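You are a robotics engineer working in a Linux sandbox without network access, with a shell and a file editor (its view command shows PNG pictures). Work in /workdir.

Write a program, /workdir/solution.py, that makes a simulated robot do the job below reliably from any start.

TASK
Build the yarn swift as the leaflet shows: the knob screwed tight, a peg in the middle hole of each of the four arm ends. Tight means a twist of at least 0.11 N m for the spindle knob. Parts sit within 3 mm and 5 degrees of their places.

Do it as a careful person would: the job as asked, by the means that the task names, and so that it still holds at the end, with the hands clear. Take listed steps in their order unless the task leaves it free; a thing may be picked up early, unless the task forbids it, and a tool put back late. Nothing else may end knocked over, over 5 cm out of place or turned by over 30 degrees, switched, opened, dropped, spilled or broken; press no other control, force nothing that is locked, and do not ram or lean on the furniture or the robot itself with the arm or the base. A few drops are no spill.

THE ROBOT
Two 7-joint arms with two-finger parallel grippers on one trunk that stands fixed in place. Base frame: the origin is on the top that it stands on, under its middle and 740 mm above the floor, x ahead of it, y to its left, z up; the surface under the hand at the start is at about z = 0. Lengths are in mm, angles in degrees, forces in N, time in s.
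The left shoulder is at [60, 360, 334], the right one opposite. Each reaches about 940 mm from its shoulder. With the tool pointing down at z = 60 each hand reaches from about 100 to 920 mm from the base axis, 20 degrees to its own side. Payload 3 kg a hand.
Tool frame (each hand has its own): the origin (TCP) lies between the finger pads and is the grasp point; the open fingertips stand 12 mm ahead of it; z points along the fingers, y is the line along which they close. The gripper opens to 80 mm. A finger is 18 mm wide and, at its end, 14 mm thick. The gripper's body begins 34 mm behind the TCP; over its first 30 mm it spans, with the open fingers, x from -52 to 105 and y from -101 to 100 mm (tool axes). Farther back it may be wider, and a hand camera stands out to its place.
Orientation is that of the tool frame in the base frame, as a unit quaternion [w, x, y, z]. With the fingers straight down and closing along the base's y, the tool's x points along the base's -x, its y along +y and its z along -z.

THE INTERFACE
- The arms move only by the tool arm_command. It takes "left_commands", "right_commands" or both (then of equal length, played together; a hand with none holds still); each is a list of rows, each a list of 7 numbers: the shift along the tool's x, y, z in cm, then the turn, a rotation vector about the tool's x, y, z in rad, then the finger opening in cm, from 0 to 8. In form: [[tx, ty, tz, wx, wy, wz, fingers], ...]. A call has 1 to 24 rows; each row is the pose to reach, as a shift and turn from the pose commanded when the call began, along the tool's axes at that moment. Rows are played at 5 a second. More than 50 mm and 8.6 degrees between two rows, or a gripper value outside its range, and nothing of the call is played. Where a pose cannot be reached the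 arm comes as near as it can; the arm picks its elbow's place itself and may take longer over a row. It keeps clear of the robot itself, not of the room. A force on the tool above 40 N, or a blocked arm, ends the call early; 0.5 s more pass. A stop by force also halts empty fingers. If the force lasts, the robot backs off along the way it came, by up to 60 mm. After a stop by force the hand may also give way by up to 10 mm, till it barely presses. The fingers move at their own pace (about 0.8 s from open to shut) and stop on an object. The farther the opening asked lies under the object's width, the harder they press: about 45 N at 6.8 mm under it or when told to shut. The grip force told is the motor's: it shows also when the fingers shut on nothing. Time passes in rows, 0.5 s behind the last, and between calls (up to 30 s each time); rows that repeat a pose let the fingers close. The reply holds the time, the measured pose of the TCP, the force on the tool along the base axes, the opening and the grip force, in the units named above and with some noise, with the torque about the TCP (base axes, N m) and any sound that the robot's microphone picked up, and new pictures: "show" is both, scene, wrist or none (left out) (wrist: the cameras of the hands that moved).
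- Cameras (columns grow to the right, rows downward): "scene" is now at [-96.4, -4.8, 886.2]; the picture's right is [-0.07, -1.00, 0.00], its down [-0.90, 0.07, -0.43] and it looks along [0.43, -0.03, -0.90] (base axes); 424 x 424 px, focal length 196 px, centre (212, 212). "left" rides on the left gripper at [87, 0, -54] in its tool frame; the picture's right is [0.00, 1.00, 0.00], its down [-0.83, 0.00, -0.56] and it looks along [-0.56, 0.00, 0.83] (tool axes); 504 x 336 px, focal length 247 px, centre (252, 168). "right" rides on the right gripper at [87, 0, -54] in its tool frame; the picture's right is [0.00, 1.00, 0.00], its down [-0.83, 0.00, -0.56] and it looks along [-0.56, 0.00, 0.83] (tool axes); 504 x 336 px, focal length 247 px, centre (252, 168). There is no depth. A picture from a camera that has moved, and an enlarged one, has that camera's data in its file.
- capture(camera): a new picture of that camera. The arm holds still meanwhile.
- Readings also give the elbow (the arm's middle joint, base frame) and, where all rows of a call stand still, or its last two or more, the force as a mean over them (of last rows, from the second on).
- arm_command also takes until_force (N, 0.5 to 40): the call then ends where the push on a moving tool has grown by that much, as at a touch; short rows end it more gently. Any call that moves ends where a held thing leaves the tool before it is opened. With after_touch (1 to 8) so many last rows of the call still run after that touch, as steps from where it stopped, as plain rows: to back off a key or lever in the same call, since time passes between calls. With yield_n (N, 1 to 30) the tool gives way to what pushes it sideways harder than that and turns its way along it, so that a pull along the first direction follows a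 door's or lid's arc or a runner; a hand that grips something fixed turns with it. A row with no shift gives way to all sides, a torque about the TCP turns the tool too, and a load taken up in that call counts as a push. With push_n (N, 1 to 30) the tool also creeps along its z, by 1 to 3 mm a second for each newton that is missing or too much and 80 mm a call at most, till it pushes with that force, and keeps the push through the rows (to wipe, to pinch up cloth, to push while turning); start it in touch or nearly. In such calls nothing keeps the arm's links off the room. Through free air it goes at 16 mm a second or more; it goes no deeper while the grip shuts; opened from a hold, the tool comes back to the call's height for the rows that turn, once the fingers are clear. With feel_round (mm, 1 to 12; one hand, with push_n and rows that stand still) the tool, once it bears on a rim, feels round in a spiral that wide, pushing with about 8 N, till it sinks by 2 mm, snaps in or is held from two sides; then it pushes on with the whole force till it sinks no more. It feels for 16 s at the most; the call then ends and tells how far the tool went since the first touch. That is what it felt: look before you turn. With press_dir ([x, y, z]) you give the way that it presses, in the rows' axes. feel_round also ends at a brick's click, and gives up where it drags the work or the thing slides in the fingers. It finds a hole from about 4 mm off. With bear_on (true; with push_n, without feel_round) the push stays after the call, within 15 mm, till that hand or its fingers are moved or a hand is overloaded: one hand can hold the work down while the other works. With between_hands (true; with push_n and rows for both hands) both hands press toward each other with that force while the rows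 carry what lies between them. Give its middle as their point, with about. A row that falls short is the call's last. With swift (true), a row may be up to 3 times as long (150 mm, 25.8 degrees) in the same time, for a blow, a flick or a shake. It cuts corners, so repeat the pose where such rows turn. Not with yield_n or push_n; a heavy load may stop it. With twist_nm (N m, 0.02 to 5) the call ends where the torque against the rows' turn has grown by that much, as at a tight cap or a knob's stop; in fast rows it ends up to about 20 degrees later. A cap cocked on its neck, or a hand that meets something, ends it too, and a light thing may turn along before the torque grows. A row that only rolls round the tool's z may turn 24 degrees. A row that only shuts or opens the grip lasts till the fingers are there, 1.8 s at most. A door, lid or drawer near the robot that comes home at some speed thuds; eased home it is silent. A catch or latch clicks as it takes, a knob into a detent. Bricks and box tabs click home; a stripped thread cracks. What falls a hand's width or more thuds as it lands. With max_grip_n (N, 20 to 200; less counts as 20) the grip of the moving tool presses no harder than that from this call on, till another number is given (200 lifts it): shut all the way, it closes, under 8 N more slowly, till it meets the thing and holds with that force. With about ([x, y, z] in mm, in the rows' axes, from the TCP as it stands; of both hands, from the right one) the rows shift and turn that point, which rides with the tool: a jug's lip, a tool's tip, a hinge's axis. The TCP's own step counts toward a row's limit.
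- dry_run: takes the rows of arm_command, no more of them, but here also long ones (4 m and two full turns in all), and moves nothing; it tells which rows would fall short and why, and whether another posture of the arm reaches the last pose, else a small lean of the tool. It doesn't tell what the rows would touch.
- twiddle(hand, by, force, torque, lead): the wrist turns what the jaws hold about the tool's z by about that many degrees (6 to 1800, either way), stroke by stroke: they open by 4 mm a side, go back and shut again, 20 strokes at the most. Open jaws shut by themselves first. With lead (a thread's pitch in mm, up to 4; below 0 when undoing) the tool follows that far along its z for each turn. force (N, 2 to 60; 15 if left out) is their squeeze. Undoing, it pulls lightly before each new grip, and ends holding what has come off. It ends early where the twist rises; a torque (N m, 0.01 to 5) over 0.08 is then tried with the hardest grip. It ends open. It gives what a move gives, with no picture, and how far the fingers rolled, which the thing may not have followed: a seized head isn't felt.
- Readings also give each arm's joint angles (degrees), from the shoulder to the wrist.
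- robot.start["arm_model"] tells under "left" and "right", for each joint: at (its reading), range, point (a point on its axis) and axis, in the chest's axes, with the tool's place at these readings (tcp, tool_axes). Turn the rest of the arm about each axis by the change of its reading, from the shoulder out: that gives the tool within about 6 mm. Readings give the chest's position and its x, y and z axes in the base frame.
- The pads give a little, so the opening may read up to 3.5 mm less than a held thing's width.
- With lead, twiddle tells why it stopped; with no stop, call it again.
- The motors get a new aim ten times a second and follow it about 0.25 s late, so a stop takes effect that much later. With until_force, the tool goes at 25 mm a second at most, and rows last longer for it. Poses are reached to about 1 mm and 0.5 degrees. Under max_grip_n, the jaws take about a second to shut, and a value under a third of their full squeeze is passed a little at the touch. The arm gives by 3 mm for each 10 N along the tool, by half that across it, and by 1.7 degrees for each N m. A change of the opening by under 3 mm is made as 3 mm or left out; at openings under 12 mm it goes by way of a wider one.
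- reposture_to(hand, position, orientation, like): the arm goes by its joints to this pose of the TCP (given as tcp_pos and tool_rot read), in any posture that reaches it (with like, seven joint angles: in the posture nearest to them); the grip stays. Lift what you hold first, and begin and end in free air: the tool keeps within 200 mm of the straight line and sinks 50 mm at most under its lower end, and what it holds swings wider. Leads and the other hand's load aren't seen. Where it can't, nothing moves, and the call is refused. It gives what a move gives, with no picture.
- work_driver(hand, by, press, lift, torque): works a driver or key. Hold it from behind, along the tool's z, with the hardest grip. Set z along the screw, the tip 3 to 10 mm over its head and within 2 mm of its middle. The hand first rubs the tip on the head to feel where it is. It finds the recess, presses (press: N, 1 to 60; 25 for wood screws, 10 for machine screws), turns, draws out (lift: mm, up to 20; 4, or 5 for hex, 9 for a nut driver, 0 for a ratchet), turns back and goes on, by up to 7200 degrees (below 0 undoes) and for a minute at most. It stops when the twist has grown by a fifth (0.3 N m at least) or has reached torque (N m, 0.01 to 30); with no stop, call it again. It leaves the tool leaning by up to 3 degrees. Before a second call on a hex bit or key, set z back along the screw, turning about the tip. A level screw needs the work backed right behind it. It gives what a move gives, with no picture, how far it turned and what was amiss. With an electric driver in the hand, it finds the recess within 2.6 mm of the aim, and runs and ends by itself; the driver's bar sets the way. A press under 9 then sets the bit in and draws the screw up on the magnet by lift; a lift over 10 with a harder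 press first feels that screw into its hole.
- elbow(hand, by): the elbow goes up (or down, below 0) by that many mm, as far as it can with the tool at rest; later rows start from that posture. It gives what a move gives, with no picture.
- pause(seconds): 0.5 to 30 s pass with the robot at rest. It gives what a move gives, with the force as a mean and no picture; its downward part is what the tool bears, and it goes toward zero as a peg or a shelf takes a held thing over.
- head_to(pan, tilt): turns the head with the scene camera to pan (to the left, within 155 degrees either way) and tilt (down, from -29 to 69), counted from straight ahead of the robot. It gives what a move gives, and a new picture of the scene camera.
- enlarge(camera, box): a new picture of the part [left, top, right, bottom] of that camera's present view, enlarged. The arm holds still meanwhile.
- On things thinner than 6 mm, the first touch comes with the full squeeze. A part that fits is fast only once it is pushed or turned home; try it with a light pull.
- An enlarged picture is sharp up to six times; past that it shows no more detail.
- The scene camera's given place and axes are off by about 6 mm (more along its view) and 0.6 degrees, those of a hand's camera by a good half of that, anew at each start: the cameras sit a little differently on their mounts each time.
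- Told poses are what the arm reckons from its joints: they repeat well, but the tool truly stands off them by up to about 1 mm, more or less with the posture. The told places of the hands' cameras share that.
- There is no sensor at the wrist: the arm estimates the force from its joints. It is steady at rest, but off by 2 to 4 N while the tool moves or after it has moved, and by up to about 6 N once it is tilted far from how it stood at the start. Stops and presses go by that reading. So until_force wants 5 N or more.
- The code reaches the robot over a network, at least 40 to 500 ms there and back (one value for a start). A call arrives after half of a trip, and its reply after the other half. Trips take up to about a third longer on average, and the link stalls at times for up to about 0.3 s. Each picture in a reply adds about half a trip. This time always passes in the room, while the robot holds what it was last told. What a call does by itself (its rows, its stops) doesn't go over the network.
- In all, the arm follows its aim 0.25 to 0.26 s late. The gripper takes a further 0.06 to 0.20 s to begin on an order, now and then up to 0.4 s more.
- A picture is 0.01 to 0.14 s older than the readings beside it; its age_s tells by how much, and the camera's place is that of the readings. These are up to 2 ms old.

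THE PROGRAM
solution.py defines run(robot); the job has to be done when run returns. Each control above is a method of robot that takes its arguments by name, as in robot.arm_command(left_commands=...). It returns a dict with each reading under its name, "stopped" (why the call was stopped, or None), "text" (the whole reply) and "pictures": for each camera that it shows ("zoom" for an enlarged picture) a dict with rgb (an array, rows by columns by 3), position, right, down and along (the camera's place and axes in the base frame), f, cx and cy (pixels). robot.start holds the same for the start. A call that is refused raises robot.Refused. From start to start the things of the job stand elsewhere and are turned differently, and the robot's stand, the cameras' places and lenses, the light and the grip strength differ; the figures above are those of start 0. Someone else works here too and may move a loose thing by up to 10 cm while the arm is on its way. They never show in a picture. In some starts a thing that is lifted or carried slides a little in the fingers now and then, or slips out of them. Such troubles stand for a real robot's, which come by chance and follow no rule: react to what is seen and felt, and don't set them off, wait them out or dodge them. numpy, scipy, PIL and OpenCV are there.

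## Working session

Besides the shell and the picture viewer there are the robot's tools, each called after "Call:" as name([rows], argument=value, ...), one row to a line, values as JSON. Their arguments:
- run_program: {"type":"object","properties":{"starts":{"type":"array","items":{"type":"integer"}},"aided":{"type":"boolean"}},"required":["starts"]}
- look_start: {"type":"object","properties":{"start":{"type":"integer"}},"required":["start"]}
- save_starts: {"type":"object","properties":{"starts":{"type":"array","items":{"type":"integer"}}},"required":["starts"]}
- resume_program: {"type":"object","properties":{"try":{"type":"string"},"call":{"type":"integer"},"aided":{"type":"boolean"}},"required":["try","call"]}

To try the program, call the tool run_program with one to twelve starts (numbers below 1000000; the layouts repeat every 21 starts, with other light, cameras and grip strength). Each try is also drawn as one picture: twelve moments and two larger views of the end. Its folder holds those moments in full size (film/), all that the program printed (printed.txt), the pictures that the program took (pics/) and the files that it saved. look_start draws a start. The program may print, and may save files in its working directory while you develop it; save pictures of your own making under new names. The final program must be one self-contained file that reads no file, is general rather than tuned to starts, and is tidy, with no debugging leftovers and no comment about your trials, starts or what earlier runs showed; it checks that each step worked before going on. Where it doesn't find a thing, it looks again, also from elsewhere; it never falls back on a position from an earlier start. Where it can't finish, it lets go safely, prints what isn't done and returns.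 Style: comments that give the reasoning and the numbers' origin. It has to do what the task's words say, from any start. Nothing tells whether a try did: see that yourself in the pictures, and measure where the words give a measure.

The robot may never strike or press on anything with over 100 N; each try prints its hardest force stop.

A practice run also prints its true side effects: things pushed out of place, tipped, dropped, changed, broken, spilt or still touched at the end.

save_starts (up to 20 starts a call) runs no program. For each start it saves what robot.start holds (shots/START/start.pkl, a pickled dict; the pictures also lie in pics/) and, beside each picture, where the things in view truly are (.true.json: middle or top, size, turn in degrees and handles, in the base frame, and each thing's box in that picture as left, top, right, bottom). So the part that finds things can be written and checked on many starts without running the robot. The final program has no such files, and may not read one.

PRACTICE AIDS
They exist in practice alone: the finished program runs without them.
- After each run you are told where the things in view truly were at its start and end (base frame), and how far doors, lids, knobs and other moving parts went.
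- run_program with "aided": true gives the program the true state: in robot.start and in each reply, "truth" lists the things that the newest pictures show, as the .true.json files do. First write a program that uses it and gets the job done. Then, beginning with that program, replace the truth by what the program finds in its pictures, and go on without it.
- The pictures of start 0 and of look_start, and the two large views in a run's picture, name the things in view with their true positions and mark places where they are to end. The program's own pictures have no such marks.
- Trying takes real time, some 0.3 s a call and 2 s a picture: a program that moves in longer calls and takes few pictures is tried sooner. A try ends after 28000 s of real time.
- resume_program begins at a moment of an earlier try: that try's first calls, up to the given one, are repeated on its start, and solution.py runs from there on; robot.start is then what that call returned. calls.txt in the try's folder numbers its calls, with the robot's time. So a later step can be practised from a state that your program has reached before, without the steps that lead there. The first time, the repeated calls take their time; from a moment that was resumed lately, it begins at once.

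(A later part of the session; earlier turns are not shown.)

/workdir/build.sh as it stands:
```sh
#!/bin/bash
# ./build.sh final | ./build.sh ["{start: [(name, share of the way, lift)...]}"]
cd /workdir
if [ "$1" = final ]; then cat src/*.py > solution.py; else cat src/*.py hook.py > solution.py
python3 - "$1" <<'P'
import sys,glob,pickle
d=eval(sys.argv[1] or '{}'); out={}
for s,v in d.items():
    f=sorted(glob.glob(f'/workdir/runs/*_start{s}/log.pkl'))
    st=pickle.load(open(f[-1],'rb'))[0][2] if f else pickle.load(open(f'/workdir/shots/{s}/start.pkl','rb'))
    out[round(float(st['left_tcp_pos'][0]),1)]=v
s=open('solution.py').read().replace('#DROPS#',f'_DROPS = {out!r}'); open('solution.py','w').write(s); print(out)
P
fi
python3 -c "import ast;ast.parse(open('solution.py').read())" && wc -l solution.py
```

```bash
cd /workdir && cat src/g_job.py; cat hook.py; cat st.py; cat tr.sh
```

```text
# ---------------------------------------------------------------------------------------------
# The swift
# ---------------------------------------------------------------------------------------------

SPINDLE_TIP = 100 * Z      # in the frame of the foot that carries it
WHEEL = pose_of(68 * Z, turn(Z, 45))      # the lower arm, likewise
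THREAD_LENGTH = 7.5        # from where the knob first rests on the thread to its seat
FULL_THREAD = 360 * THREAD_LENGTH / 1.25      # degrees, at the pitch of M8
TIGHT = 0.14               # N m: the 0.11 asked for, and the doubt about the reading's zero


class Seat(Thing):
    """Where a part belongs, and how far above that it first meets the spindle or its hole."""

    def __init__(self, shape, carrier, position, rotation, entry):
        super().__init__(shape)
        self.local, self.carrier, self.lost = pose_of(position, rotation), carrier, False
        self.entry, self.given = entry, None
        # How far the part may slide down by itself when it is let go. A bar stays in its notch.
        self.drop = {SPACER: 20, WASHER: 20, FOOT: 8, ARM: 6}.get(shape, 1)

    @property
    def part(self):
        """The part that it was given, for as long as that is there."""
        return self.given if self.given and self.given.carrier is self and not self.given.lost else None

    def give(self, part, rotation):
        self.given = part
        part.put(pose_of(self.position, rotation), self)


class Builder(Worker):
    def __init__(self, robot):
        super().__init__(robot)
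        base = self.bench.base

        def on_spindle(shape, height, rotation=UPRIGHT):
            return Seat(shape, base, height * Z, rotation, SPINDLE_TIP[2] - height - shape.skin[:, 2].min())

        # Heights of the parts' middles: feet 22 mm thick, spacer 40, washers 8, arms 18, knob 21.
        self.wheel = on_spindle(ARM, WHEEL[2, 3], WHEEL[:3, :3])      # the arms turn freely, as one
        upper_arm = Seat(ARM, self.wheel, (0, 0, 0), CROSSWISE, self.wheel.entry)
        self.knob = on_spindle(KNOB, 96.5 + THREAD_LENGTH)
        self.stack = [on_spindle(FOOT, 0, CROSSWISE), on_spindle(SPACER, 31),
                      on_spindle(WASHER, 55), self.wheel, upper_arm, on_spindle(WASHER, 81), self.knob]
        self.holes = [Seat(PEG, self.wheel, 155 * out + 43.5 * Z, UPRIGHT, TENON) for out in circle(4)]
        self.home, self.astray = None, False       # where the swift belongs; whether it was missed
        self.screwed, self.tight = 0.0, False      # degrees that the knob has been turned

    def mounted(self, shape):
        return [seat.part for seat in self.stack if seat.shape is shape and seat.part]

    def surroundings(self, *without):
        """The room that the things round the swift take."""
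        return Room(self.bench, [thing for thing in self.bench.loose(*KIT) if thing not in (self.bench.base, *without)])

    def planned(self, thing):
        """The bars that will be on the spindle by the time a thing is needed."""
        bars = [(BOTH_FEET, self.home), (BOTH_ARMS, self.home @ WHEEL)]
        return bars[:1] if thing.shape in (FOOT, SPACER, ARM) else bars

    def begin(self):
        overview = self.survey()
        if self.bench.base.lost:
            raise Trouble("the foot with the spindle is not to be seen")
        self.calibrate(overview)
        self.home = self.bench.base.pose

    def locate_swift(self, picture):
        """The swift is light and shifts a little with each part, and its arms turn at a touch.
        Once they are on, they tell where it stands; the feet are often hidden then."""
        bench, base = self.bench, self.bench.base
        feet, arms = [base] + self.mounted(FOOT), self.mounted(ARM)
        self.astray = True
        if arms:
            wheel = follow(picture, (ARM, BOTH_ARMS)[len(arms) - 1], self.wheel.pose, bench.besides(*arms),
                           180 / len(arms), 110)
            if wheel is None:
                raise Trouble("the swift is not where it was")
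            base.put(shifted(base.pose, wheel[:3, 3] - self.wheel.position))
            self.wheel.put(wheel, base)
        shape, others = (BASE, BOTH_FEET)[len(feet) - 1], bench.besides(*feet)
        if picture.share(shape, base.pose, others) > 0.15:
            pose = follow(picture, shape, base.pose, others, 180 / len(feet), 0 if arms else 110)
            if pose is None and not arms:
                raise Trouble("the swift is not where it was")
            if pose is not None:
                base.put(pose)
            if arms:
                self.wheel.put(pose_of(self.wheel.position, wheel[:3, :3]), base)
        self.astray = False

    def view_swift(self, point):
        """Look at a point of the swift, aslant so that heights show, and across its foot."""
        hand = self.use(self.hand_for(point))
        picture, = self.views(hand, point, (0,), 230, across(self.bench.base.pose[:3, 0]))
        self.locate_swift(picture)
        return hand, picture

    def choose(self, seat):
        """The loose part for a seat: the nearest, which is most in the way. An arm has to lie the
        right way up, and a fallen peg may have to wait until the rack is empty."""
        def rank(part):
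            wrong = seat.shape is ARM and part.pose[2, 2] * seat.pose[2, 2] < 0.5
            hemmed = seat.shape is PEG and not any(grips_on(part, self.room(part)))
            return wrong or hemmed, apart(part.pose, self.bench.base.pose)

        self.find_lost()
        parts = self.bench.loose(seat.shape)
        if not parts:
            raise Trouble(f"no {seat.shape.name} is to be found")
        return min(parts, key=rank)

    def clear_way(self, seat, part):
        """Put aside what lies where a bar is to go, or could not be gripped once it is there."""
        for thing in self.bench.loose(ARM, SPACER, WASHER, KNOB, PEG):
            if thing is part or apart(thing.pose, seat.pose) > 400:
                continue
            points = carry(inverse(seat.pose) @ thing.pose, thing.shape.skin[:, :3])
            later = Room(self.bench, self.bench.besides(thing, part) + [seat])
            barred = any(grips_on(thing, self.room(thing, part))) and not any(grips_on(thing, later))
            if seat.shape.depth_inside(points).max() > -8 or barred:
                self.examine(thing)
                if not self.put_aside(thing, self.planned(thing)):
                    raise Trouble(f"there is no way to put the {thing.shape.name} aside")

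    def make_room(self, part, seat):
        """A part that cannot be taken to its seat as it lies is moved to where it can be gripped
        afresh. If it is hemmed in, what is round it has to give way first."""
        def cost_of(spot):
            there = Thing(part.shape)
            there.put(spot)
            plan = apart(spot, part.pose) > 30 and self.plan(there, alike(*seat), seat.drop, part)
            return plan.cost if plan else np.inf

        moved = [part]
        while not self.put_aside(part, self.planned(part), cost_of):
            if not (self.swing_clear_of(part) or self.move_neighbour(part, moved) or self.carry_clear_of(part)):
                raise Trouble(f"the {part.shape.name} is hemmed in")
            self.examine(part)

    def swing_clear_of(self, part):
        """Turn the arms as far from a part under them as the pegs in the rack allow. Tells whether
        they were turned."""
        def is_open(angle):
            return all(room.lift(carry(swung(arm.pose, base.position, angle), ARM.skin[:, :3]), 6) <= 0
                       for arm in arms)

        arms, base = self.mounted(ARM), self.bench.base
        if not arms or apart(part.pose, base.pose) > 320:      # an arm's 200 and the palm's 120
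            return False
        room = self.surroundings(part)
        angles = [angle for sign in (-1, 1) for angle in itertools.takewhile(is_open, sign * np.arange(0, 90, 5))]
        bearing = heading(part.position - base.position) - heading(self.wheel.pose[:3, 0])
        angle = max(angles, key=lambda a: abs(wrap(bearing - a, 180 / len(arms))) - abs(a) / 10, default=0)
        if abs(angle) > 5:
            self.swing(heading(self.wheel.local[:3, 0]) + angle)
        return abs(angle) > 5

    def move_neighbour(self, part, moved):
        """Put aside the nearest thing that has not been moved yet, and tell whether there was one.
        The palm is too wide to get down between crossed arms, so the last resort is to take the
        topmost part off the spindle again."""
        def gap(thing):
            points = carry(inverse(part.pose) @ thing.pose, thing.shape.skin[:, :3])
            return -part.shape.depth_inside(points).max()

        near = sorted((thing for thing in self.bench.loose(*GRIPS)
                       if gap(thing) < 80 and not (thing.shape is PEG and is_round(*thing))), key=gap)
        if self.knob.part is None and apart(part.pose, self.bench.base.pose) < 180:
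            near += [seat.part for seat in self.stack if seat.part][-1:]
        for thing in near:
            if thing not in moved:
                moved.append(thing)
                if thing.carrier is None:
                    self.examine(thing)
                if self.put_aside(thing, self.planned(thing)):
                    return True
        return False

    def fetch(self, seat):
        """Get the part for a seat into a hand, with a grip that also suits putting it on."""
        part = self.choose(seat)
        if seat.shape in (FOOT, ARM):
            self.clear_way(seat, part)
        self.examine(part)
        plan = self.plan(part, alike(*seat), seat.drop)
        if plan is None:
            self.make_room(part, seat)
            raise Trouble(f"the {part.shape.name} could not be taken as it lay")
        return self.grasp(part, plan), plan

    def take_aim(self, hand, seat, plan):
        """Hold the part beside the spindle or the hole and see both in one picture, so that the
        camera's errors cancel. Returns the tool pose that has the part on its seat."""
        part, bench = hand.held, self.bench
        if seat.shape in (FOOT, ARM):
            aside = 42 * plan.place[:3, 1]
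        else:
            aside = -(14 if seat.shape is PEG else 38) * unit(plan.place[:3, 0] * [1, 1, 0])
        self.travel(hand, shifted(plan.place, aside + Z * (seat.entry + 14)))
        picture = hand.look()
        self.fit_in_hand(hand, picture)
        if seat.shape is PEG:
            host = max(self.mounted(ARM), key=lambda arm: abs(arm.pose[:3, 0] @ (seat.position - arm.position)))
            mouth = seat.position - 34.5 * Z
            pose = home_in([picture], *host, 8, 1.2, bench.besides(host), turning=0.7)
            if support([picture], ARM, pose, bench.besides(host)) < 0.5:
                self.astray = True
                raise Trouble("the arm is not where it was")
        else:
            expected = bench.base.pose
            self.locate_swift(picture)
            if apart(bench.base.pose, expected) > 12:
                raise Trouble("the swift has moved")
            host, mouth = bench.base, carry(bench.base.pose, SPINDLE_TIP)
            pose = host.pose
        close = hand.zoom(picture, mouth, 22)
        pose = refine([close], host.shape, pose, deviations((1.5, 1.5, 0.1), 0), bench.besides(host),
                      reaches=(14, 8, 5, 4))
        goal = shifted(seat.pose, (carry(pose @ inverse(host.pose), mouth) - mouth) * [1, 1, 0])
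        tools = [pose @ inverse(part.local) for pose in alike(seat.shape, goal)]
        return min(tools, key=lambda tool: np.linalg.norm(tool[:3, :3] - plan.place[:3, :3]))

    def steer_home(self, hand):
        """The work nudges the light foot about; a part that is held on its spindle takes it back."""
        base = self.bench.base
        way = self.home[:3, 3] - base.position
        if 1.5 < np.linalg.norm(way) < 15:
            hand.move(shifted(hand.aim, way), mm=1)
            base.put(shifted(base.pose, way))

    def put_on(self, seat):
        if seat is self.knob:
            self.screwed, self.tight, seat.local[2, 3] = 0.0, False, 96.5 + THREAD_LENGTH
        hand, plan = self.fetch(seat)
        part, base = hand.held, self.bench.base
        tool = self.take_aim(hand, seat, plan)
        short = self.room(part).lift(carry(tool, hand_points(plan.opening)), 3)
        self.insert(hand, tool, seat.entry, np.clip(short, 0, seat.drop))
        if seat.shape not in (KNOB, PEG):
            base.put(pose_of([*part.position[:2], base.position[2]], base.pose[:3, :3]))
            self.steer_home(hand)
        rotation = (tool @ part.local)[:3, :3]
        self.release(hand, plan.opening)
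        seat.give(part, rotation)

    def sits(self, seat, picture):
        """Whether a picture shows a part on its seat. One that is caught stays 8 mm higher or more."""
        part, others = seat.part, self.bench.besides(seat.part)
        pose = refine([picture], *part, deviations((0.7, 0.7, 3), 2), others, reaches=(6, 4, 3, 2))
        seen = quality([picture], part.shape, pose, others) > 0.5 or support([picture], part.shape, pose, others) > 0.8
        return seen and apart(pose, part.pose) < 4.5 and angle_between(pose[:3, 2], part.pose[:3, 2]) < 4.5

    def seek(self, pictures, seat, part):
        """The pose of a part that is on its seat or anywhere straight above it, or None."""
        shape, others = seat.shape, self.bench.besides(part)
        yaws = {FOOT: span(90, 2), ARM: span(90, 1.5), KNOB: (-12, 0, 12)}.get(shape, [0])
        rotations = [turn(Z, yaw) @ seat.pose[:3, :3] for yaw in yaws]
        fits = [best_fit(pictures, shape, rotations, seat.position + np.outer(middle + span(12, 3), Z), 2,
                         deviations((1.5, 1.5, 4), 4), others)
                for middle in np.arange(6, seat.entry + 16, 25)]
        fits = [pose for pose in fits if quality(pictures, shape, pose, others) > 0.55
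                and any(is_plain(picture, shape, pose, others) for picture in pictures)]
        return likeliest(pictures, shape, fits, others) if fits else None

    def filled(self, seat):
        """Whether a seat has its part. A part that slipped on its way may have slid home too, and
        one that is caught higher up counts as loose where it is."""
        part = seat.part or next((thing for thing in self.bench.lost() if thing.shape is seat.shape), None)
        if part is None:
            return False
        hand, picture = self.view_swift(seat.position)
        if seat.part and self.sits(seat, picture):
            return True
        pictures = [picture] + self.views(hand, seat.position + Z * seat.entry / 2, (0,), 260, across(hand.aim[:3, 0]))
        pose = self.seek(pictures, seat, part)
        if pose is None:
            part.forget()
        elif apart(pose, seat.pose) > 4.5:
            part.put(pose)
        else:
            seat.give(part, seat.pose[:3, :3])
            self.locate_swift(picture)
        return seat.part is not None
< truncated lines 288-353 >
...s):
        """One grip on the knob and a clockwise turn, slow near the seat. zeros gathers the torque
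        readings without a twist."""
        def bear_down():
            # The swift would spin along at 0.1 N m; 8 mm of the arm's give are 17 N, good for 0.3.
            hand.move(shifted(hand.aim, -8 * Z), mm=3)

        hand.shut_on(KNOB)
        if self.screwed > 720:
            self.steer_home(hand)
        start = tool_angles(hand.pose)[0]
        bear_down()
        zeros.append(hand.torque[2])
        angle, rows, twist = (144, 12, 0.3) if self.screwed < FULL_THREAD - 250 else (72, 20, 0.2)
        if not hand.roll(angle, rows, twist_nm=twist):
            bear_down()      # the stop has taken the push off
            self.tight = self.holds_fast(hand, np.mean(zeros))
        self.screwed += wrap(start - tool_angles(hand.pose)[0])
        hand.move(shifted(hand.aim, Z * (hand.pose[2, 3] - hand.aim[2, 3])))
        hand.open(46)
        left = 0 if self.tight else max(0, 1 - self.screwed / FULL_THREAD)
        self.knob.local[2, 3] = 96.5 + THREAD_LENGTH * left
        self.knob.give(self.knob.part, turn(Z, tool_angles(hand.pose)[0]))

    def knob_grip(self, hand):
        """The pads on flats of the ten-sided head, at a height that suits the whole thread, and the
        wrist wound back by half a stroke."""
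        flat, axis = heading(self.knob.part.pose[:3, 0]), self.bench.base.position
        yaw = flat + 36 * round((hand.easiest_yaw(axis) + 72 - flat) / 36)
        return pose_of(axis + 105.5 * Z, tool_rotation(yaw))

    def reach_knob(self):
        hand = self.use(self.hand_for(self.knob.position))
        self.travel(hand, shifted(self.knob_grip(hand), 45 * Z), 46)
        self.locate_swift(hand.look())
        hand.reach_down(self.knob_grip(hand))
        return hand

    def tighten(self):
        """Screw the knob down, stroke by stroke."""
        self.stack_up(self.knob)
        hand, zeros = self.reach_knob(), []
        while not self.tight and self.screwed < FULL_THREAD + 1080:
            hand.glide(self.knob_grip(hand))
            self.stroke(hand, zeros)
            self.locate_swift(hand.look())
        if not (self.tight and self.filled(self.knob)):
            self.screwed, self.tight = self.screwed - 360, False
            raise Trouble("the knob does not come tight")

    def rise_for(self, room, pose):
        """How far the swift would have to rise from a pose to clear the things in a room."""
        base = self.bench.base
        parts = [base] + [seat.part for seat in self.stack + self.holes if seat.part]
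        points = np.vstack([carry(pose @ inverse(base.pose) @ own, shape.skin[:, :3]) for shape, own in parts])
        return max(0, room.lift(points + 1.5 * Z, 6))

    def carry_swift(self, goal):
        """Take the swift to a pose by its tight knob. The first 3 mm of lift bear its weight, so
        that no twist comes on the thread."""
        hand, base, room = self.reach_knob(), self.bench.base, self.surroundings()
        way = base.position - goal[:3, 3]
        lift = Z * (3 + max(self.rise_for(room, shifted(goal, part * way)) for part in steps(0, 1, 0.05)))
        end, pace = goal @ inverse(base.pose) @ hand.aim, np.clip(np.linalg.norm(way) / 15, 1, 8)
        hand.shut_on(KNOB)
        base.put(base.pose, hand)
        self.astray = True
        try:
            for pose in (shifted(hand.aim, lift), shifted(end, lift), end):
                hand.move(pose, mm=pace, degrees=1)
        finally:
            base.put(pose_of([*base.position[:2], goal[2, 3]], turn(Z, heading(base.pose[:3, 0]))))
        hand.open(46)
        self.view_swift(self.knob.position)

    def carry_clear_of(self, part):
        """Once its knob is tight, the whole swift can give way to a part that lies between its feet.
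        Tells whether it did."""
        if not self.tight or apart(part.pose, self.bench.base.pose) > 210:
            return False
        room = self.surroundings()
        for along in sorted(span(360, 20), key=abs):
            goal = shifted(self.home, along * self.bench.board[:3, 0])
            if apart(goal, part.pose) > 220 and not self.rise_for(room, goal):
                self.carry_swift(goal)
                return True
        return False

    def bring_home(self):
        """Put the swift back where it belongs. Tightening, too, turns and shifts it a little."""
        base = self.bench.base
        for _ in range(3):
            there = apart(base.pose, self.home) < 1.8 and angle_between(base.pose[:3, 0], self.home[:3, 0]) < 3
            if there or self.rise_for(self.surroundings(), self.home):
                return
            self.carry_swift(self.home)

    def next_hole(self):
        """The hole nearest to the pegs comes last: a peg there would be in the hand's way."""
        pegs = self.bench.loose(PEG, RACK)
        return max((hole for hole in self.holes if hole.part is None),
                   key=lambda hole: sum(apart(hole.pose, peg.pose) for peg in pegs))

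    def recover(self):
        for hand in self.hands:
            self.empty(hand)
        if self.astray:
            middle = self.bench.base.position
            self.locate_swift(*self.views(self.use(self.hand_for(middle)), middle, (34,), 380))

    def empty(self, hand):
        if hand.held is None and hand.opening == 0:
            hand.open(min(80, round(hand.width) + 12))
        if hand.tangled:
            hand.untangle()
        if hand.held is not None:
            self.put_down(hand, self.planned(hand.held))

    def persist(self, step, *arguments):
        """Try a step up to twenty times, with the hands emptied in between."""
        for attempt in range(20):
            try:
                if attempt:
                    self.recover()
                return step(*arguments)
            except (Trouble, self.robot.Refused) as trouble:
                print(f"Once more: {trouble}.")
        raise Trouble("a step has failed twenty times")

    def build(self):
        self.persist(self.begin)
        for seat in self.stack:
            self.persist(self.stack_up, seat)
        self.persist(self.tighten)
        self.persist(self.bring_home)
        self.persist(self.square_up, 1.0)      # a degree is 2.7 mm at the pegs' holes
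        self.swift_height = 162      # with pegs
        for _ in self.holes:
            self.persist(self.square_up)
            self.persist(self.mount, self.next_hole())
            self.persist(self.bring_home)
        self.persist(self.square_up)
        for hole in self.holes:      # a last look at each peg
            self.persist(self.mount, hole)

    def withdraw(self):
        """Both hands let go and move clear, whatever went wrong before."""
        for hand, step in itertools.product(self.hands, (self.empty, self.empty, self.park)):
            with contextlib.suppress(Trouble, self.robot.Refused):
                step(hand)

    def undone(self):
        jobs = [f"the {seat.shape.name} is not on the spindle" for seat in self.stack if seat.part is None]
        jobs += ["the knob is not tight"] * (not self.tight)
        return jobs + ["an arm end has no peg" for hole in self.holes if hole.part is None]


def run(robot):
    builder = Builder(robot)
    try:
        builder.build()
    except Trouble as trouble:
        print(f"Stopped: {trouble}.")
    builder.withdraw()
    print(f"Not done: {'; '.join(builder.undone())}." if builder.undone() else "The swift is built.")


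# ---- development hook (not part of the final program) ----
import pickle as _pk, time as _tm, traceback as _tb
np.set_printoptions(precision=1, suppress=True, linewidth=200)
_LOG = []; _N = [0]; _OUT = []
def _p(*a):
    _OUT.append(f"[{_N[0]}] " + " ".join(str(x) for x in a))
_print = print
def print(*a):
    _p(*a)
    if str(a[0]).startswith(("Once", "Stop", "Not", "The", "Done")): _print(f"[{_N[0]}]", *a)
def _d(p): return f"{p[:3,3]} yaw {heading(p[:3,0]):.1f} tilt {angle_between(p[:3,2],Z):.1f}"
class _Rec:
    def __init__(s, robot): s._r = robot; s.start = robot.start; s.Refused = robot.Refused; s._keep("start", {}, robot.start)
    def _keep(s, name, k, r):
        r = dict(r); r["pictures"] = {c: {a: b for a, b in p.items() if a != "rgb"} for c, p in (r.get("pictures") or {}).items()}
        _LOG.append((name, k, r))
    def __getattr__(s, name):
        def call(**k):
            r = getattr(s._r, name)(**k); _N[0] += 1; s._keep(name, k, r); return r
        return call
def _wrap(cls, name, after=None, before=None):
    f = getattr(cls, name)
    def g(self, *a, **k):
        b = before(self, *a, **k) if before else None
        r = f(self, *a, **k)
        if after: after(self, r, b, *a, **k)
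        return r
    setattr(cls, name, g)
_wrap(Worker, "survey", lambda s, r, b: _p("survey lost:", [t.shape.name for t in s.bench.lost()]))
_wrap(Worker, "calibrate", lambda s, r, b, *a: _p("cal", [h.correction[:3, 3] for h in s.hands], _d(s.bench.base.pose), "head", s.head_correction[:3, 3], "lost", [t.shape.name for t in s.bench.lost()]))
_wrap(Worker, "examine", lambda s, r, b, t: _p("examine", t.shape.name, _d(t.pose), "moved", t.position - b[:3, 3], "lost", [t.shape.name for t in s.bench.lost()]), lambda s, t: t.pose)
_wrap(Worker, "confirm", lambda s, r, b, h, t: _p("  confirm", r[:3, 3] - t.position))
_wrap(Worker, "plan", lambda s, r, b, t, *a, **k: r and _p(f"  plan{'?' * (len(a) > 2)} {r.hand.side} cost {r.cost:.1f} open {r.opening} pick", r.hand.coordinates(t.pose @ r.grip), "place", r.hand.coordinates(r.place)))
_wrap(Worker, "grasp", lambda s, r, b, t, pl: _p("  grasped", r.width, r.reply[r.side + "_joint angles"]))
def _inhand(s, r, b, h, pic):
    d = inverse(h.held.local) @ b
    _p("  in hand", h.held.local[:3, 3] - b[:3, 3], np.degrees(cv2.Rodrigues(h.held.local[:3, :3] @ b[:3, :3].T)[0].ravel()), f"s {support([pic], *h.held):.2f}")
_wrap(Worker, "fit_in_hand", _inhand, lambda s, h, pic: h.held.local)
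_wrap(Worker, "put_down", lambda s, r, b, h, *a: _p("  put down", b.shape.name, _d(b.pose)), lambda s, h, *a: h.held)
_wrap(Builder, "locate_swift", lambda s, r, b, pic: _p("  swift", _d(s.bench.base.pose), f"q {quality([pic], *s.bench.base, s.bench.besides(s.bench.base)):.2f} wheel {heading(s.wheel.local[:3,0]):.1f}"))
_wrap(Builder, "take_aim", lambda s, r, b, h, seat, pl: _p("  aim", (r @ h.held.local)[:3, 3] - seat.position))
def _ins(s, r, b, h, tool, entry, end):
    zs = [l[2][h.side + "_tcp_pos"][2] - tool[2, 3] for l in _LOG[b + 1:] if l[0] == "arm_command"]
    ups = [f"{a:.0f}" for a, c in zip(zs[3:], zs[4:]) if c > a + 1]
    _p(f"  inserted entry {entry:.0f} end {end:.1f} at {zs[-1]:.1f} off", (h.pose[:3, 3] - tool[:3, 3])[:2], "caught", ups, h.reply[h.side + "_joint angles"])
_wrap(Worker, "insert", _ins, lambda s, *a: _N[0])
def _sits(s, r, b, seat, pic):
    o = s.bench.besides(seat.part); pose = refine([pic], *seat.part, deviations((0.7, 0.7, 3), 2), o, reaches=(6, 4, 3, 2))
    _p("  sits", seat.shape.name, r, pose[:3, 3] - seat.position, f"tilt {angle_between(pose[:3,2], seat.part.pose[:3,2]):.1f} q {quality([pic], seat.shape, pose, o):.2f}")
_wrap(Builder, "sits", _sits)
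_wrap(Builder, "seek", lambda s, r, b, pics, seat, part: _p("  seek", seat.shape.name, None if r is None else (r[:3, 3] - seat.position, _d(r))))
_wrap(Builder, "swing", lambda s, r, b, a: _p(f"  swung to {a:.1f}"))
def _hf(s, r, b, h, zero):
    _p(f"  holds {r} at {s.screwed:.0f}", [round(l[2][h.side + "_torque"][2] - float(zero), 2) for l in _LOG[b + 1:] if len(l[1].get(h.side + "_commands", [])) == 2])
_wrap(Builder, "holds_fast", _hf, lambda s, *a: _N[0])
_wrap(Builder, "bring_home", lambda s, r, b: _p("home", _d(b), "->", _d(s.bench.base.pose), "of", _d(s.home)), lambda s: s.bench.base.pose)
_wrap(Builder, "carry_swift", lambda s, r, b, g: _p("  carried", _d(b), "->", _d(s.bench.base.pose), "goal", _d(g)), lambda s, g: s.bench.base.pose)
_DROPS = {}
#DROPS#
_aim = Builder.take_aim
def _drop(s, hand, seat, plan):
    todo = _DROPS.get(round(s.robot.start["left_tcp_pos"][0], 1), [])
    for item in todo:
        if item[0] == seat.shape.name:
            todo.remove(item)
            if len(item) == 1: break
            goal = shifted(hand.aim, (plan.place[:3, 3] - hand.aim[:3, 3]) * [item[1], item[1], 0] + 130 * Z)
            goal = goal @ pose_of(rotation=turn(Y, item[2]))
            s.travel(hand, shifted(goal, Z * max(0, s.room(hand.held).lift(carry(goal, hand.points()), 10))))
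            thing = hand.held
            hand.open(plan.opening + 10); thing.forget()
            raise Trouble(f"forced drop of the {thing.shape.name}")
    return _aim(s, hand, seat, plan)
Builder.take_aim = _drop
_run = run
def run(robot):
    t = _tm.process_time()
    try: _run(_Rec(robot))
    except Exception: _print(_tb.format_exc()[-900:]); _p(_tb.format_exc())
    finally:
        _print(f"calls {_N[0]} cpu {_tm.process_time() - t:.0f}")
        if not globals().get("_REPLAY"):
            _pk.dump(_LOG, open("log.pkl", "wb")); open("trace.txt", "w").write("\n".join(_OUT) + "\n")
"""plain-data state of a Builder after a call of a run, and a Builder of the present source made from it"""
from gr import *
STATE='''
def _dump(b):
    seats=b.stack+b.holes; T=b.bench.things
    def ref(c): return None if c is None else ('t',T.index(c)) if c in T else ('s',seats.index(c)) if c in seats else ('h',b.hands.index(c))
    return dict(things=[(t.local,t.lost,ref(t.carrier),t.source) for t in T],seats=[(s.local,ref(s.given)) for s in seats],
        bench={k:getattr(b.bench,k) for k in('board','clutter')},
        hands=[({k:getattr(h,k) for k in('correction','parked','aim','opening','shoulder')},ref(h.held)) for h in b.hands],
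        own={k:getattr(b,k) for k in('head_correction','swift_height','home','screwed','tight')})
def _restore(b,d):
    seats=b.stack+b.holes; T=b.bench.things
    def obj(r): return None if r is None else {'t':T,'s':seats,'h':b.hands}[r[0]][r[1]]
    for t,(l,lost,c,src) in zip(T,d['things']): t.local,t.lost,t.carrier,t.source=l,lost,obj(c),src
    for s,(l,g) in zip(seats,d['seats']): s.local,s.given=l,obj(g)
    vars(b.bench).update(d['bench']); vars(b).update(d['own'])
    for h,(v,held) in zip(b.hands,d['hands']): vars(h).update(v); h.held=obj(held)
'''
exec(STATE)
def state(run,n):
    f=f'/workdir/runs/{run}/state{n}.pkl'
    if not os.path.exists(f):
        R,ns,b=replay(run,n); pickle.dump(_dump(b),open(f,'wb'))
    return pickle.load(open(f,'rb'))
def builder(run,n):
    R=Run(run)
    class Rb: start=R.log[0][2]; Refused=RuntimeError
    b=Builder(Rb()); _restore(b,state(run,n)); return b
if __name__=='__main__':
    state(sys.argv[1],int(sys.argv[2]))
#!/bin/bash
# tr.sh RUN from to [exclude]
awk -F'[][]' -v a=$2 -v b=$3 '$2>=a && $2<=b' /workdir/runs/$1/trace.txt | grep -v "swift \[\|confirm\| aim \|${4:-zzzz}" | sed 's/\(grasped [0-9.]*\).*/\1/; s/\(caught \[[^]]*\]\).*/\1/' | tr -s ' ' | cut -c1-150
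```

```bash
cd /workdir && cp solution.py final_042.py && ./build.sh && cat gr.py && cat src/c_bench.py
```

```text
{}
2372 solution.py
"""grab(run, calls, fn): replay with the run's own source and keep the arguments of the last fn call at each of the calls; cached states"""
from dv import *
import rp
from rp import Run
def replay(run,stop,patch=None):
    R=Run(run); ns={'_REPLAY':True}; full=open(R.d+'/solution.py').read(); src=full.split('# ---- development hook')[0]
    if '_DROPS = {}' in full: src+=full[full.index('_DROPS = {}'):full.index('_run = run')]
    exec(compile(src,'/tmp/rsrc.py','exec'),ns); ns['print']=lambda *a:None
    class Rb:
        n=0; start=R.reply(0); Refused=RuntimeError
        def __getattr__(r,name):
            def call(**k):
                if patch: patch(Rb.n,ns,b)
                Rb.n+=1
                if Rb.n>stop: raise rp.Halt()
                assert R.log[Rb.n][0]==name
                return R.reply(Rb.n)
            return call
    b=ns['Builder'](Rb())
    try: b.build()
    except (rp.Halt,ns["Trouble"]): pass
    return R,ns,b
def snapshots(run):
    """state of the bench after every call, as plain data"""
    f=f'/workdir/runs/{run}/snap.pkl'
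    if os.path.exists(f): return pickle.load(open(f,'rb'))
    S={}
    def patch(n,ns,b):
        S[n]=dict(things=[(t.pose,t.lost,t.carrier is not None) for t in b.bench.things],board=b.bench.board,clutter=b.bench.clutter,
                  corr={h.side:h.correction for h in b.hands},held={h.side:b.bench.things.index(h.held) for h in b.hands if h.held})
    replay(run,len(Run(run).log)-1,patch); pickle.dump(S,open(f,'wb')); return S
def bench_at(S,n):
    b=Bench(); s=S[n]; b.board=pose_of((515,min((-70,-20,30),key=lambda y:abs(y-s['things'][1][0][1,3])),5.5),turn(Z,90)); b.clutter=s['clutter']
    for t,(p,l,c) in zip(b.things,s['things']): t.put(p); t.lost=l
    return b
def pic_at(R,S,n):
    r=R.reply(n); c=list(r['pictures'])[0]; m=n
    while R.log[m][0]!='arm_command': m-=1
    rr=R.log[m][2]; h=list(rr['pictures'])[0]; q=rr[h+'_tool_rot']
    return Picture(r['pictures'][c],S[n]['corr'][h],pose_of(rr[h+'_tcp_pos'],Rotation.from_quat([q[1],q[2],q[3],q[0]]).as_matrix()),rr[h+'_grip_width'])
def crop(p,items,point,half=125,sc=2,others=(),label=''):
    im=draw(p,items,sc,others); u=(p.project(point)[0]*sc).astype(int); H=half*sc//2*1
    im=cv2.copyMakeBorder(im,2*H,2*H,2*H,2*H,cv2.BORDER_CONSTANT); u=np.clip(u,0,[im.shape[1]-4*H,im.shape[0]-4*H])
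    im=im[u[1]+H:u[1]+3*H,u[0]+H:u[0]+3*H].copy(); cv2.putText(im,str(label),(3,14),0,.5,(255,255,0)); return im
if __name__=='__main__':
    for r in sys.argv[1:]: snapshots(r)


# ---------------------------------------------------------------------------------------------
# What is on the bench
# ---------------------------------------------------------------------------------------------

BENCH_X, BENCH_Y = (130, 750), (-720, 720)      # as much of the table as the hands can work on
KIT = [LEAFLET, BASE, FOOT, ARM, ARM, PEG, PEG, PEG, PEG, RACK, SPACER, WASHER, WASHER, KNOB]
FIXTURES = (LEAFLET, RACK)


class Thing:
    """A thing and where it was last seen. One that is held or mounted rides with its carrier."""

    def __init__(self, shape):
        self.shape, self.source = shape, None      # where a hand has last taken it from
        self.forget()

    def __iter__(self):
        return iter((self.shape, self.pose))

    @property
    def pose(self):
        return self.local if self.carrier is None else self.carrier.pose @ self.local

    @property
    def position(self):
        return self.pose[:3, 3]

    def put(self, pose, carrier=None):
        self.local = pose if carrier is None else inverse(carrier.pose) @ pose
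        self.carrier, self.lost = carrier, False

    def forget(self):
        self.local, self.carrier, self.lost = pose_of(-1000 * Z), None, True


class Bench:
    """The things as they were last seen."""

    def __init__(self):
        self.board = None
        self.things = [Thing(shape) for shape in KIT]
        self.base = self.things[KIT.index(BASE)]
        self.clutter = np.zeros((0, 3))      # the top of whatever else lies there
        self.mirages = []                    # sightings that a close look has not borne out

    def loose(self, *shapes):
        return [thing for thing in self.things
                if thing.shape in shapes and thing.carrier is None and not thing.lost]

    def lost(self):
        return [thing for thing in self.things if thing.lost]

    def besides(self, *these):
        return [thing for thing in self.things if thing not in these and not thing.lost]

    def on_board(self, points, margin=0.0):
        """Which points are over the board, by at least margin from its edge."""
        if self.board is None:
            return np.zeros(len(points), bool)
        corner = BOARD.skin[:, :2].max(axis=0) - margin
        return np.all(np.abs(carry(inverse(self.board), points)[:, :2]) < corner, axis=1)

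    def ground(self, points):
        return BOARD_TOP * self.on_board(points)

    def places(self, spacing, around=None, within=0.0):
        """Points on the ground: all over the bench, or within some mm of a point."""
        points = grid(np.arange(*BENCH_X, spacing), np.arange(*BENCH_Y, spacing), [0.0])
        if around is not None:
            points = points[np.hypot(*(points - around)[:, :2].T) < within]
        return points + np.outer(self.ground(points), Z)

    def ledges(self, spacing):
        """Points on top of the bars and the rack, where a small thing may have landed."""
        points = [np.zeros((0, 3))]
        for shape, pose in self.besides():
            if shape in (BASE, FOOT, ARM, RACK):
                length, width, height = -shape.skin[:, :3].min(axis=0)
                middles = carry(pose, grid(span(length, spacing), span(width, spacing), [0]))
                points.append(middles + height * Z)
        return np.vstack(points)

    def find_board(self, picture):
        """The board is the grey oblong on the table. Its edges alone would mislead, since the bars
        lie along them."""
        cell, found = 3.0, []
        size = tuple(int(length / cell) | 1 for length in 2 * BOARD.skin[:, 1::-1].max(axis=0))
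        for yaw in 90 + span(12, 0.75):
            spots = grid(span(720, cell), span(240, cell), [BOARD_TOP]) @ turn(Z, yaw).T + 500 * X
            cells = picture.cells(picture.project(spots)[0])
            grey = (picture.likeness("plain")[cells] * picture.open[cells]).reshape(len(span(720, cell)), -1)
            share = cv2.blur(grey, size, borderType=cv2.BORDER_CONSTANT).ravel()
            found.append((share.max(), pose_of(spots[share.argmax()] * [1, 1, 0.5], turn(Z, yaw))))
        share, pose = max(found, key=first)
        if share < 0.5:
            raise Trouble("the board is not to be seen")
        self.board = pose

    def refit_board(self, pictures, shift, yaw):
        pictures = [picture for picture in pictures if picture.share(BOARD, self.board, self.besides()) > 0.1]
        if pictures:
            self.board = refine(pictures, BOARD, self.board, deviations((shift, shift, 0), (0, 0, yaw)),
                                self.besides(), reaches=(8, 5, 3, 2))

    def levelled(self, pictures, shape, pose, others):
        """A thing that seems within 3 mm and a few degrees of lying flat on the ground does lie so.
        Whatever could prop a small one up would tilt it by more than 9 degrees."""
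        floor = self.ground(pose[None, :3, 3])[0]
        slack = 9 if shape in (SPACER, WASHER, KNOB, PEG) and abs(pose[2, 2]) > 0.9 else 3
        for rotation, height, _ in RESTS[shape]:
            up = pose[:3, :3] @ rotation[2]
            if angle_between(up, Z) < slack and abs(pose[2, 3] - floor - height) < 3:
                flat = pose_of([*pose[:2, 3], floor + height], rotation_onto(up, Z) @ pose[:3, :3])
                return refine(pictures, shape, flat, SLIDING, others, reaches=(4, 3, 2))
        return pose

    def lie(self, pictures, shape, pose, others, within, height):
        """Fit a thing near a pose. A bar's outline is much the same on any of its faces, so each
        is tried; an arm's holes also match one hole off, and a fallen peg or knob end for end."""
        poses = [home_in(pictures, shape, pose, within, max(1.5, within / 6), others,
                         0 if is_round(shape, pose) else 1, height)]
        if shape in (PEG, KNOB) and abs(pose[2, 2]) < 0.5:
            poses.append(home_in(pictures, shape, swung(poses[0], poses[0][:3, 3], 180), 18, 2, others, 1, height))
        if shape is ARM:
            poses += [home_in(pictures, shape, shifted(poses[0], off * poses[0][:3, 0]), 3, 1.5,
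                              others, 0.5, height) for off in (-60, -30, 30, 60)]
        if shape is KNOB and abs(pose[2, 2]) > 0.5:
            poses.append(home_in(pictures, shape, poses[0] @ pose_of(rotation=FLIPPED), 6, 1.5, others, 1, height))
        if shape in (FOOT, ARM):
            best = likeliest(pictures, shape, poses, others)
            middle, yaw = best[:3, 3], heading(best[:3, 0])
            floor = middle[2] - np.abs(best[2, 1:3]) @ shape.skin[:, 1:3].max(axis=0)
            for rotation, over, period in RESTS[shape]:
                for extra in range(0, period, 180):
                    guess = pose_of([*middle[:2], floor + over], turn(Z, yaw + extra) @ rotation)
                    poses.append(home_in(pictures, shape, guess, 4, 1.5, others, 0.5, height))
        return likeliest(pictures, shape, poses, others)

    def lean(self, pictures, shape, pose, others):
        """Fit a thing that may be propped up on the board's edge or on another thing."""
        if shape is PEG:
            tilts = [turn(axis, a) @ pose[:3, :3].T for axis in circle(18) for a in range(15, 180, 15)]
        elif shape in (FOOT, ARM):
            along = pose[:3, 0]
            tilts = [turn(unit(np.cross(along, Z)), a) for a in (-18, -11, -5, 5, 11, 18)]
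            tilts += [turn(along, a) for a in (-25, 25)]
        else:
            tilts = [turn(axis, a) for axis in circle(8) for a in (18, 36)]
        fits = []
        for tilt, lift in [(tilt, 0) for tilt in tilts] + [(np.eye(3), 10), (np.eye(3), 21)]:
            guess = pose_of(pose[:3, 3], tilt @ pose[:3, :3])
            points = carry(guess, shape.skin[:, :3])
            lowest = points[points[:, 2].argmin()][None]
            guess = shifted(guess, Z * (self.ground(lowest)[0] + lift - lowest[0, 2]))
            spots = guess[:3, 3] + grid(span(12, 3), span(12, 3), (0, 21) if shape is PEG else [0])
            scores = sum(match(p, shape, guess[:3, :3], spots, 2, others) for p in pictures)
            fits.append((scores.max(), pose_of(spots[scores.argmax()], guess[:3, :3])))
        poses = [refine(pictures, shape, guess, deviations((8, 8, 4), 12), others,
                        reaches=(8, 5, 4, 3, 2, 2))
                 for _, guess in sorted(fits, key=first, reverse=True)[:4]]
        return likeliest(pictures, shape, poses, others)

    def search(self, picture, shape, count, others, around=None, within=0.0, height=1.0):
        """Up to count poses of things of a shape in a picture, the likeliest first."""
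        slack = 8.0 if shape is LEAFLET else 3.5
        places = self.places(2 * slack, around, within)
        ways = [(rest, places) for rest in RESTS[shape][:1 if shape in (FOOT, ARM) else None]]
        if shape in (SPACER, WASHER, KNOB, PEG):
            ways += [(rest, self.ledges(2 * slack)) for rest in RESTS[shape][shape is PEG:]]

        def sightings():
            found = []
            for score, pose in sorted(fits, key=lambda fit: -evidence([picture], shape, fit[1], others)):
                known = others + [(shape, other) for other in found]
                if (score > FOUND and is_plain(picture, shape, pose, known)
                        and stands_out(picture, shape, pose[None, :3, 3], known)[0]
                        and not any(kind is shape and apart(pose, other) < 8 for kind, other in self.mirages)):
                    found.append(pose)
            return found[:count]

        def scored(pose):
            return quality([picture], shape, pose, others), pose

        fits = [scored(self.lie([picture], shape, pose, others, 2.5 * slack, height)) for way in ways
                for pose in candidates(picture, shape, *way, slack, others)[:count + 4] if is_free(shape, pose, others)]
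        known = others + [(shape, pose) for pose in sightings()]
        if len(known) < len(others) + count:
            doubtful = [fit for fit in fits if 0.25 < fit[0] and is_free(shape, fit[1], known)]
            fits += [scored(self.lean([picture], shape, pose, known)) for pose in spaced_out(doubtful, 20, 3)]
        return sightings()

    def as_seen(self, picture, colour):
        """The known things, those of a colour just where a picture has them. The head's view can
        be 6 mm off the hands', and no thing must be found a second time."""
        def fitted(thing):
            others = self.besides(thing)
            if thing.shape.colour == colour and picture.share(*thing, others) > 0.35:
                pose = home_in([picture], *thing, 8, 2, others, turning=0, height=0)
                if quality([picture], thing.shape, pose, others) > FOUND:
                    return pose
            return thing.pose

        return [(thing.shape, fitted(thing)) for thing in self.besides()]

    def take_stock(self, picture, height=1.0):
        """Search a picture for the things that are lost."""
        for shape in dict.fromkeys(thing.shape for thing in self.lost()):
            lost = [thing for thing in self.lost() if thing.shape is shape]
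            pegs = [peg.position for peg in self.loose(PEG)]
            # The rack has the arms' colour and no holes to be seen: it is sought under the pegs.
            near = (np.median(pegs, axis=0), 120) if shape is RACK and pegs else (None, 0)
            for pose in self.search(picture, shape, len(lost), self.as_seen(picture, shape.colour), *near, height):
                thing = min(lost, key=lambda thing: apart(thing.pose, pose))
                thing.put(pose)
                lost.remove(thing)

    def refit(self, pictures, thing, thorough=False):
        """Bring a loose thing's pose up to date and tell whether it was seen. If it plainly is
        not there, it counts as lost."""
        shape, others = thing.shape, self.besides(thing)
        shares = [picture.share(shape, thing.pose, others) for picture in pictures]
        pictures = [picture for picture, share in zip(pictures, shares) if share > 0.35]
        if not pictures:
            thing.lost = thorough
            return False
        pose = refine(pictures, shape, thing.pose, deviations((5, 5, 1), (0.4, 0.4, 3)), others)
        score = quality(pictures, shape, pose, others)
        if thorough or score < 0.8:
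            flat = home_in(pictures, shape, thing.pose, 15, 2.5, others, not is_round(shape, pose))
            pose = likeliest(pictures, shape, [pose, flat], others)
            score = quality(pictures, shape, pose, others)
        if thorough and (score < 0.8 or shape in (WASHER, KNOB) or abs(pose[2, 2]) < 0.9):
            poses = [pose, self.lie(pictures, shape, pose, others, 4, 1.0)]
            leaning = self.lean(pictures, shape, pose, others)
            # A free fit always matches a little better; a true lean is plainly another pose.
            if angle_between(leaning[:3, 2], pose[:3, 2]) > 4 or apart(leaning, pose) > 3:
                poses.append(leaning)
            pose = likeliest(pictures, shape, poses, others)
        # In the hand's shadow colours fade, but a whole outline leaves no doubt either.
        seen = quality(pictures, shape, pose, others) > FOUND or support(pictures, shape, pose, others) > 0.8
        if seen:
            thing.put(self.levelled(pictures, shape, pose, others))
        elif shape not in FIXTURES and (thorough or max(shares) > 0.7):
            thing.lost = True
        return seen

    def refresh(self, pictures, wanted=None):
        """Bring everything that some hand pictures show up to date, the wanted thing with care.
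        Tells whether that was where it was expected."""
        self.refit_board(pictures, 1.0, 0.05)
        seen = [thing for thing in self.loose(*KIT)
                if thing is not self.base and self.refit(pictures, thing, thing is wanted)]
        self.take_stock(pictures[-1])
        return wanted in seen

    def note_clutter(self, picture):
        """Cloth of a strong colour lies beside the kit. It is taken as a heap up to 75 mm high."""
        vivid = cv2.morphologyEx(np.uint8(picture.likeness("vivid", 2.0) > 0.5), cv2.MORPH_OPEN,
                                 np.ones((9, 9), np.uint8))
        inside = cv2.distanceTransform(vivid, cv2.DIST_L2, 3)
        pixels = np.argwhere(vivid[::2, ::2])[:, ::-1] * 2
        points = picture.back_project(pixels, 15.0)
        points[:, 2] = np.minimum(75, 20 + 2 * inside[pixels[:, 1], pixels[:, 0]])
        self.clutter = points[~self.on_board(points, -10) & (points[:, 0] < BENCH_X[1])]


def is_free(shape, pose, others):
    """Two things can't be in one place."""
    core = carry(pose, 0.8 * shape.skin[::3, :3] - 3 * shape.skin[::3, 3:])
    return all(np.mean(other.depth_inside(carry(inverse(where), core)) > -1) <= 0.3
               for other, where in others)


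def is_plain(picture, shape, pose, others):
    """A few edges that peep out behind another thing may well be that thing's own."""
    return is_free(shape, pose, others) and picture.share(shape, pose, others) > 0.4


def is_round(shape, pose):
    """Whether a thing looks the same however it is turned about the vertical."""
    return shape in (SPACER, WASHER, PEG) and abs(pose[2, 2]) > 0.9


class Room:
    """A height map of the bench with some of its things, to keep the hand clear of them."""

    CELL, CORNER, SIZE = 2.0, np.array([-100, -900]), (550, 900)

    def __init__(self, bench, things):
        points = np.vstack([bench.clutter] + [carry(pose, shape.skin[:, :3]) for shape, pose in things])
        self.top = np.full(self.SIZE, -100, np.float32)
        np.maximum.at(self.top, self.cells(points), points[:, 2])
        # Fingertips may come within a millimetre of the ground, but stay 3 mm off the board's edge.
        middles = grid(*map(np.arange, self.SIZE), [0]) * self.CELL + [*self.CORNER, 0]
        self.floor = (1 + BOARD_TOP * bench.on_board(middles, -3)).reshape(self.SIZE)
        self.levels = {}

    def cells(self, points):
        cells = np.rint((points[..., :2] - self.CORNER) / self.CELL).astype(int)
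        return tuple(np.moveaxis(np.clip(cells, 0, np.subtract(self.SIZE, 1)), -1, 0))

    def cover(self, point, radius):
        """Take a disc round a point as occupied, up to that point's height."""
        row, column = map(int, self.cells(point))
        disc = cv2.circle(self.top.copy(), (column, row), int(radius / self.CELL), float(point[2]), -1)
        self.top, self.levels = np.maximum(self.top, disc), {}

    def lift(self, points, margin):
        """By how much points would have to rise to clear everything by a margin."""
        if margin not in self.levels:
            size = 2 * int(np.ceil(margin / self.CELL)) + 1
            disc = cv2.getStructuringElement(cv2.MORPH_ELLIPSE, (size, size))
            self.levels[margin] = np.maximum(cv2.dilate(self.top, disc) + margin, self.floor)
        return np.max(self.levels[margin][self.cells(points)] - points[:, 2])

    def over_floor(self, points):
        return np.min(points[:, 2] - self.floor[self.cells(points)])

    def crowding(self, points):
        """A cost for how close points come to things: nothing at 16 mm, endless under 2 mm."""
        cost = 0.0
        for margin, more in ((16, 1.0), (10, 2.0), (6, 6.0), (4, 10.0), (2, np.inf)):
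            if self.lift(points, margin) <= 0.01:
                break
            cost += more
        return cost

    def gaps(self):
        """For each cell, how far it is from the nearest thing."""
        return self.CELL * ndimage.distance_transform_edt(self.top < 0)
```

Call:
run_program(starts=[11])

```text
start 11: the program ran to its end; ended at 1055 s after 741 calls; force stops 0; side effects: none; picture: runs/043_start11/film.png
truly, at the start (base frame, mm): cross foot middle [410.0, -315.0, 22.0], turned 90.0 degrees; swift spacer middle [515.0, -230.0, 31.0], turned 90.0 degrees; swift arm middle [565.0, -313.0, 20.0], turned 89.0 degrees; nylon washer middle [515.0, -310.0, 15.0], turned 90.0 degrees; swift arm middle [620.0, 216.0, 20.0], turned 90.0 degrees; nylon washer middle [358.0, 169.0, 12.0], turned 159.0 degrees; yarn peg middle [415.0, 170.0, 66.0], turned 90.0 degrees; yarn peg middle [415.0, 228.0, 66.0], turned 90.0 degrees; yarn peg middle [415.0, 286.0, 66.0], turned 90.0 degrees; yarn peg middle [415.0, 344.0, 66.0], turned 90.0 degrees; spindle knob middle [515.0, 280.0, 22.0], turned 90.0 degrees; swift foot with spindle middle [515.0, -20.0, 67.0], turned 90.0 degrees; grey project board middle [515.0, -20.0, 16.0], turned 90.0 degrees
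truly, at the end (base frame, mm): cross foot middle [515.0, -20.0, 22.0], turned -180.0 degrees; swift spacer middle [515.0, -20.0, 53.0], turned 150.0 degrees; swift arm middle [515.0, -21.0, 90.0], turned 135.0 degrees; nylon washer middle [515.0, -21.0, 103.0], turned 151.0 degrees; swift arm middle [515.0, -21.0, 90.0], turned 45.0 degrees; yarn peg middle [625.0, -130.0, 133.0], turned 45.0 degrees; yarn peg middle [406.0, -131.0, 133.0], turned 14.0 degrees; yarn peg middle [624.0, 89.0, 133.0], turned 46.0 degrees; yarn peg middle [405.0, 88.0, 133.0], turned 45.0 degrees; spindle knob middle [515.0, -21.0, 119.0], turned 54.0 degrees; orange t-shirt middle [339.0, 569.0, 31.0], its own corners (two of the hem, then the upper outer ends) [[327.0, 601.0, 9.0], [320.0, 575.0, 1.0], [252.0, 511.0, 1.0], [438.0, 596.0, 2.0]], the middle of its top edge [355.0, 525.0, 2.0], 22% lying open
[176] Once more: the washer is hemmed in.
[561] The knob holds against 0.32 N m.
[741] The swift is built.
calls 741 cpu 72
```

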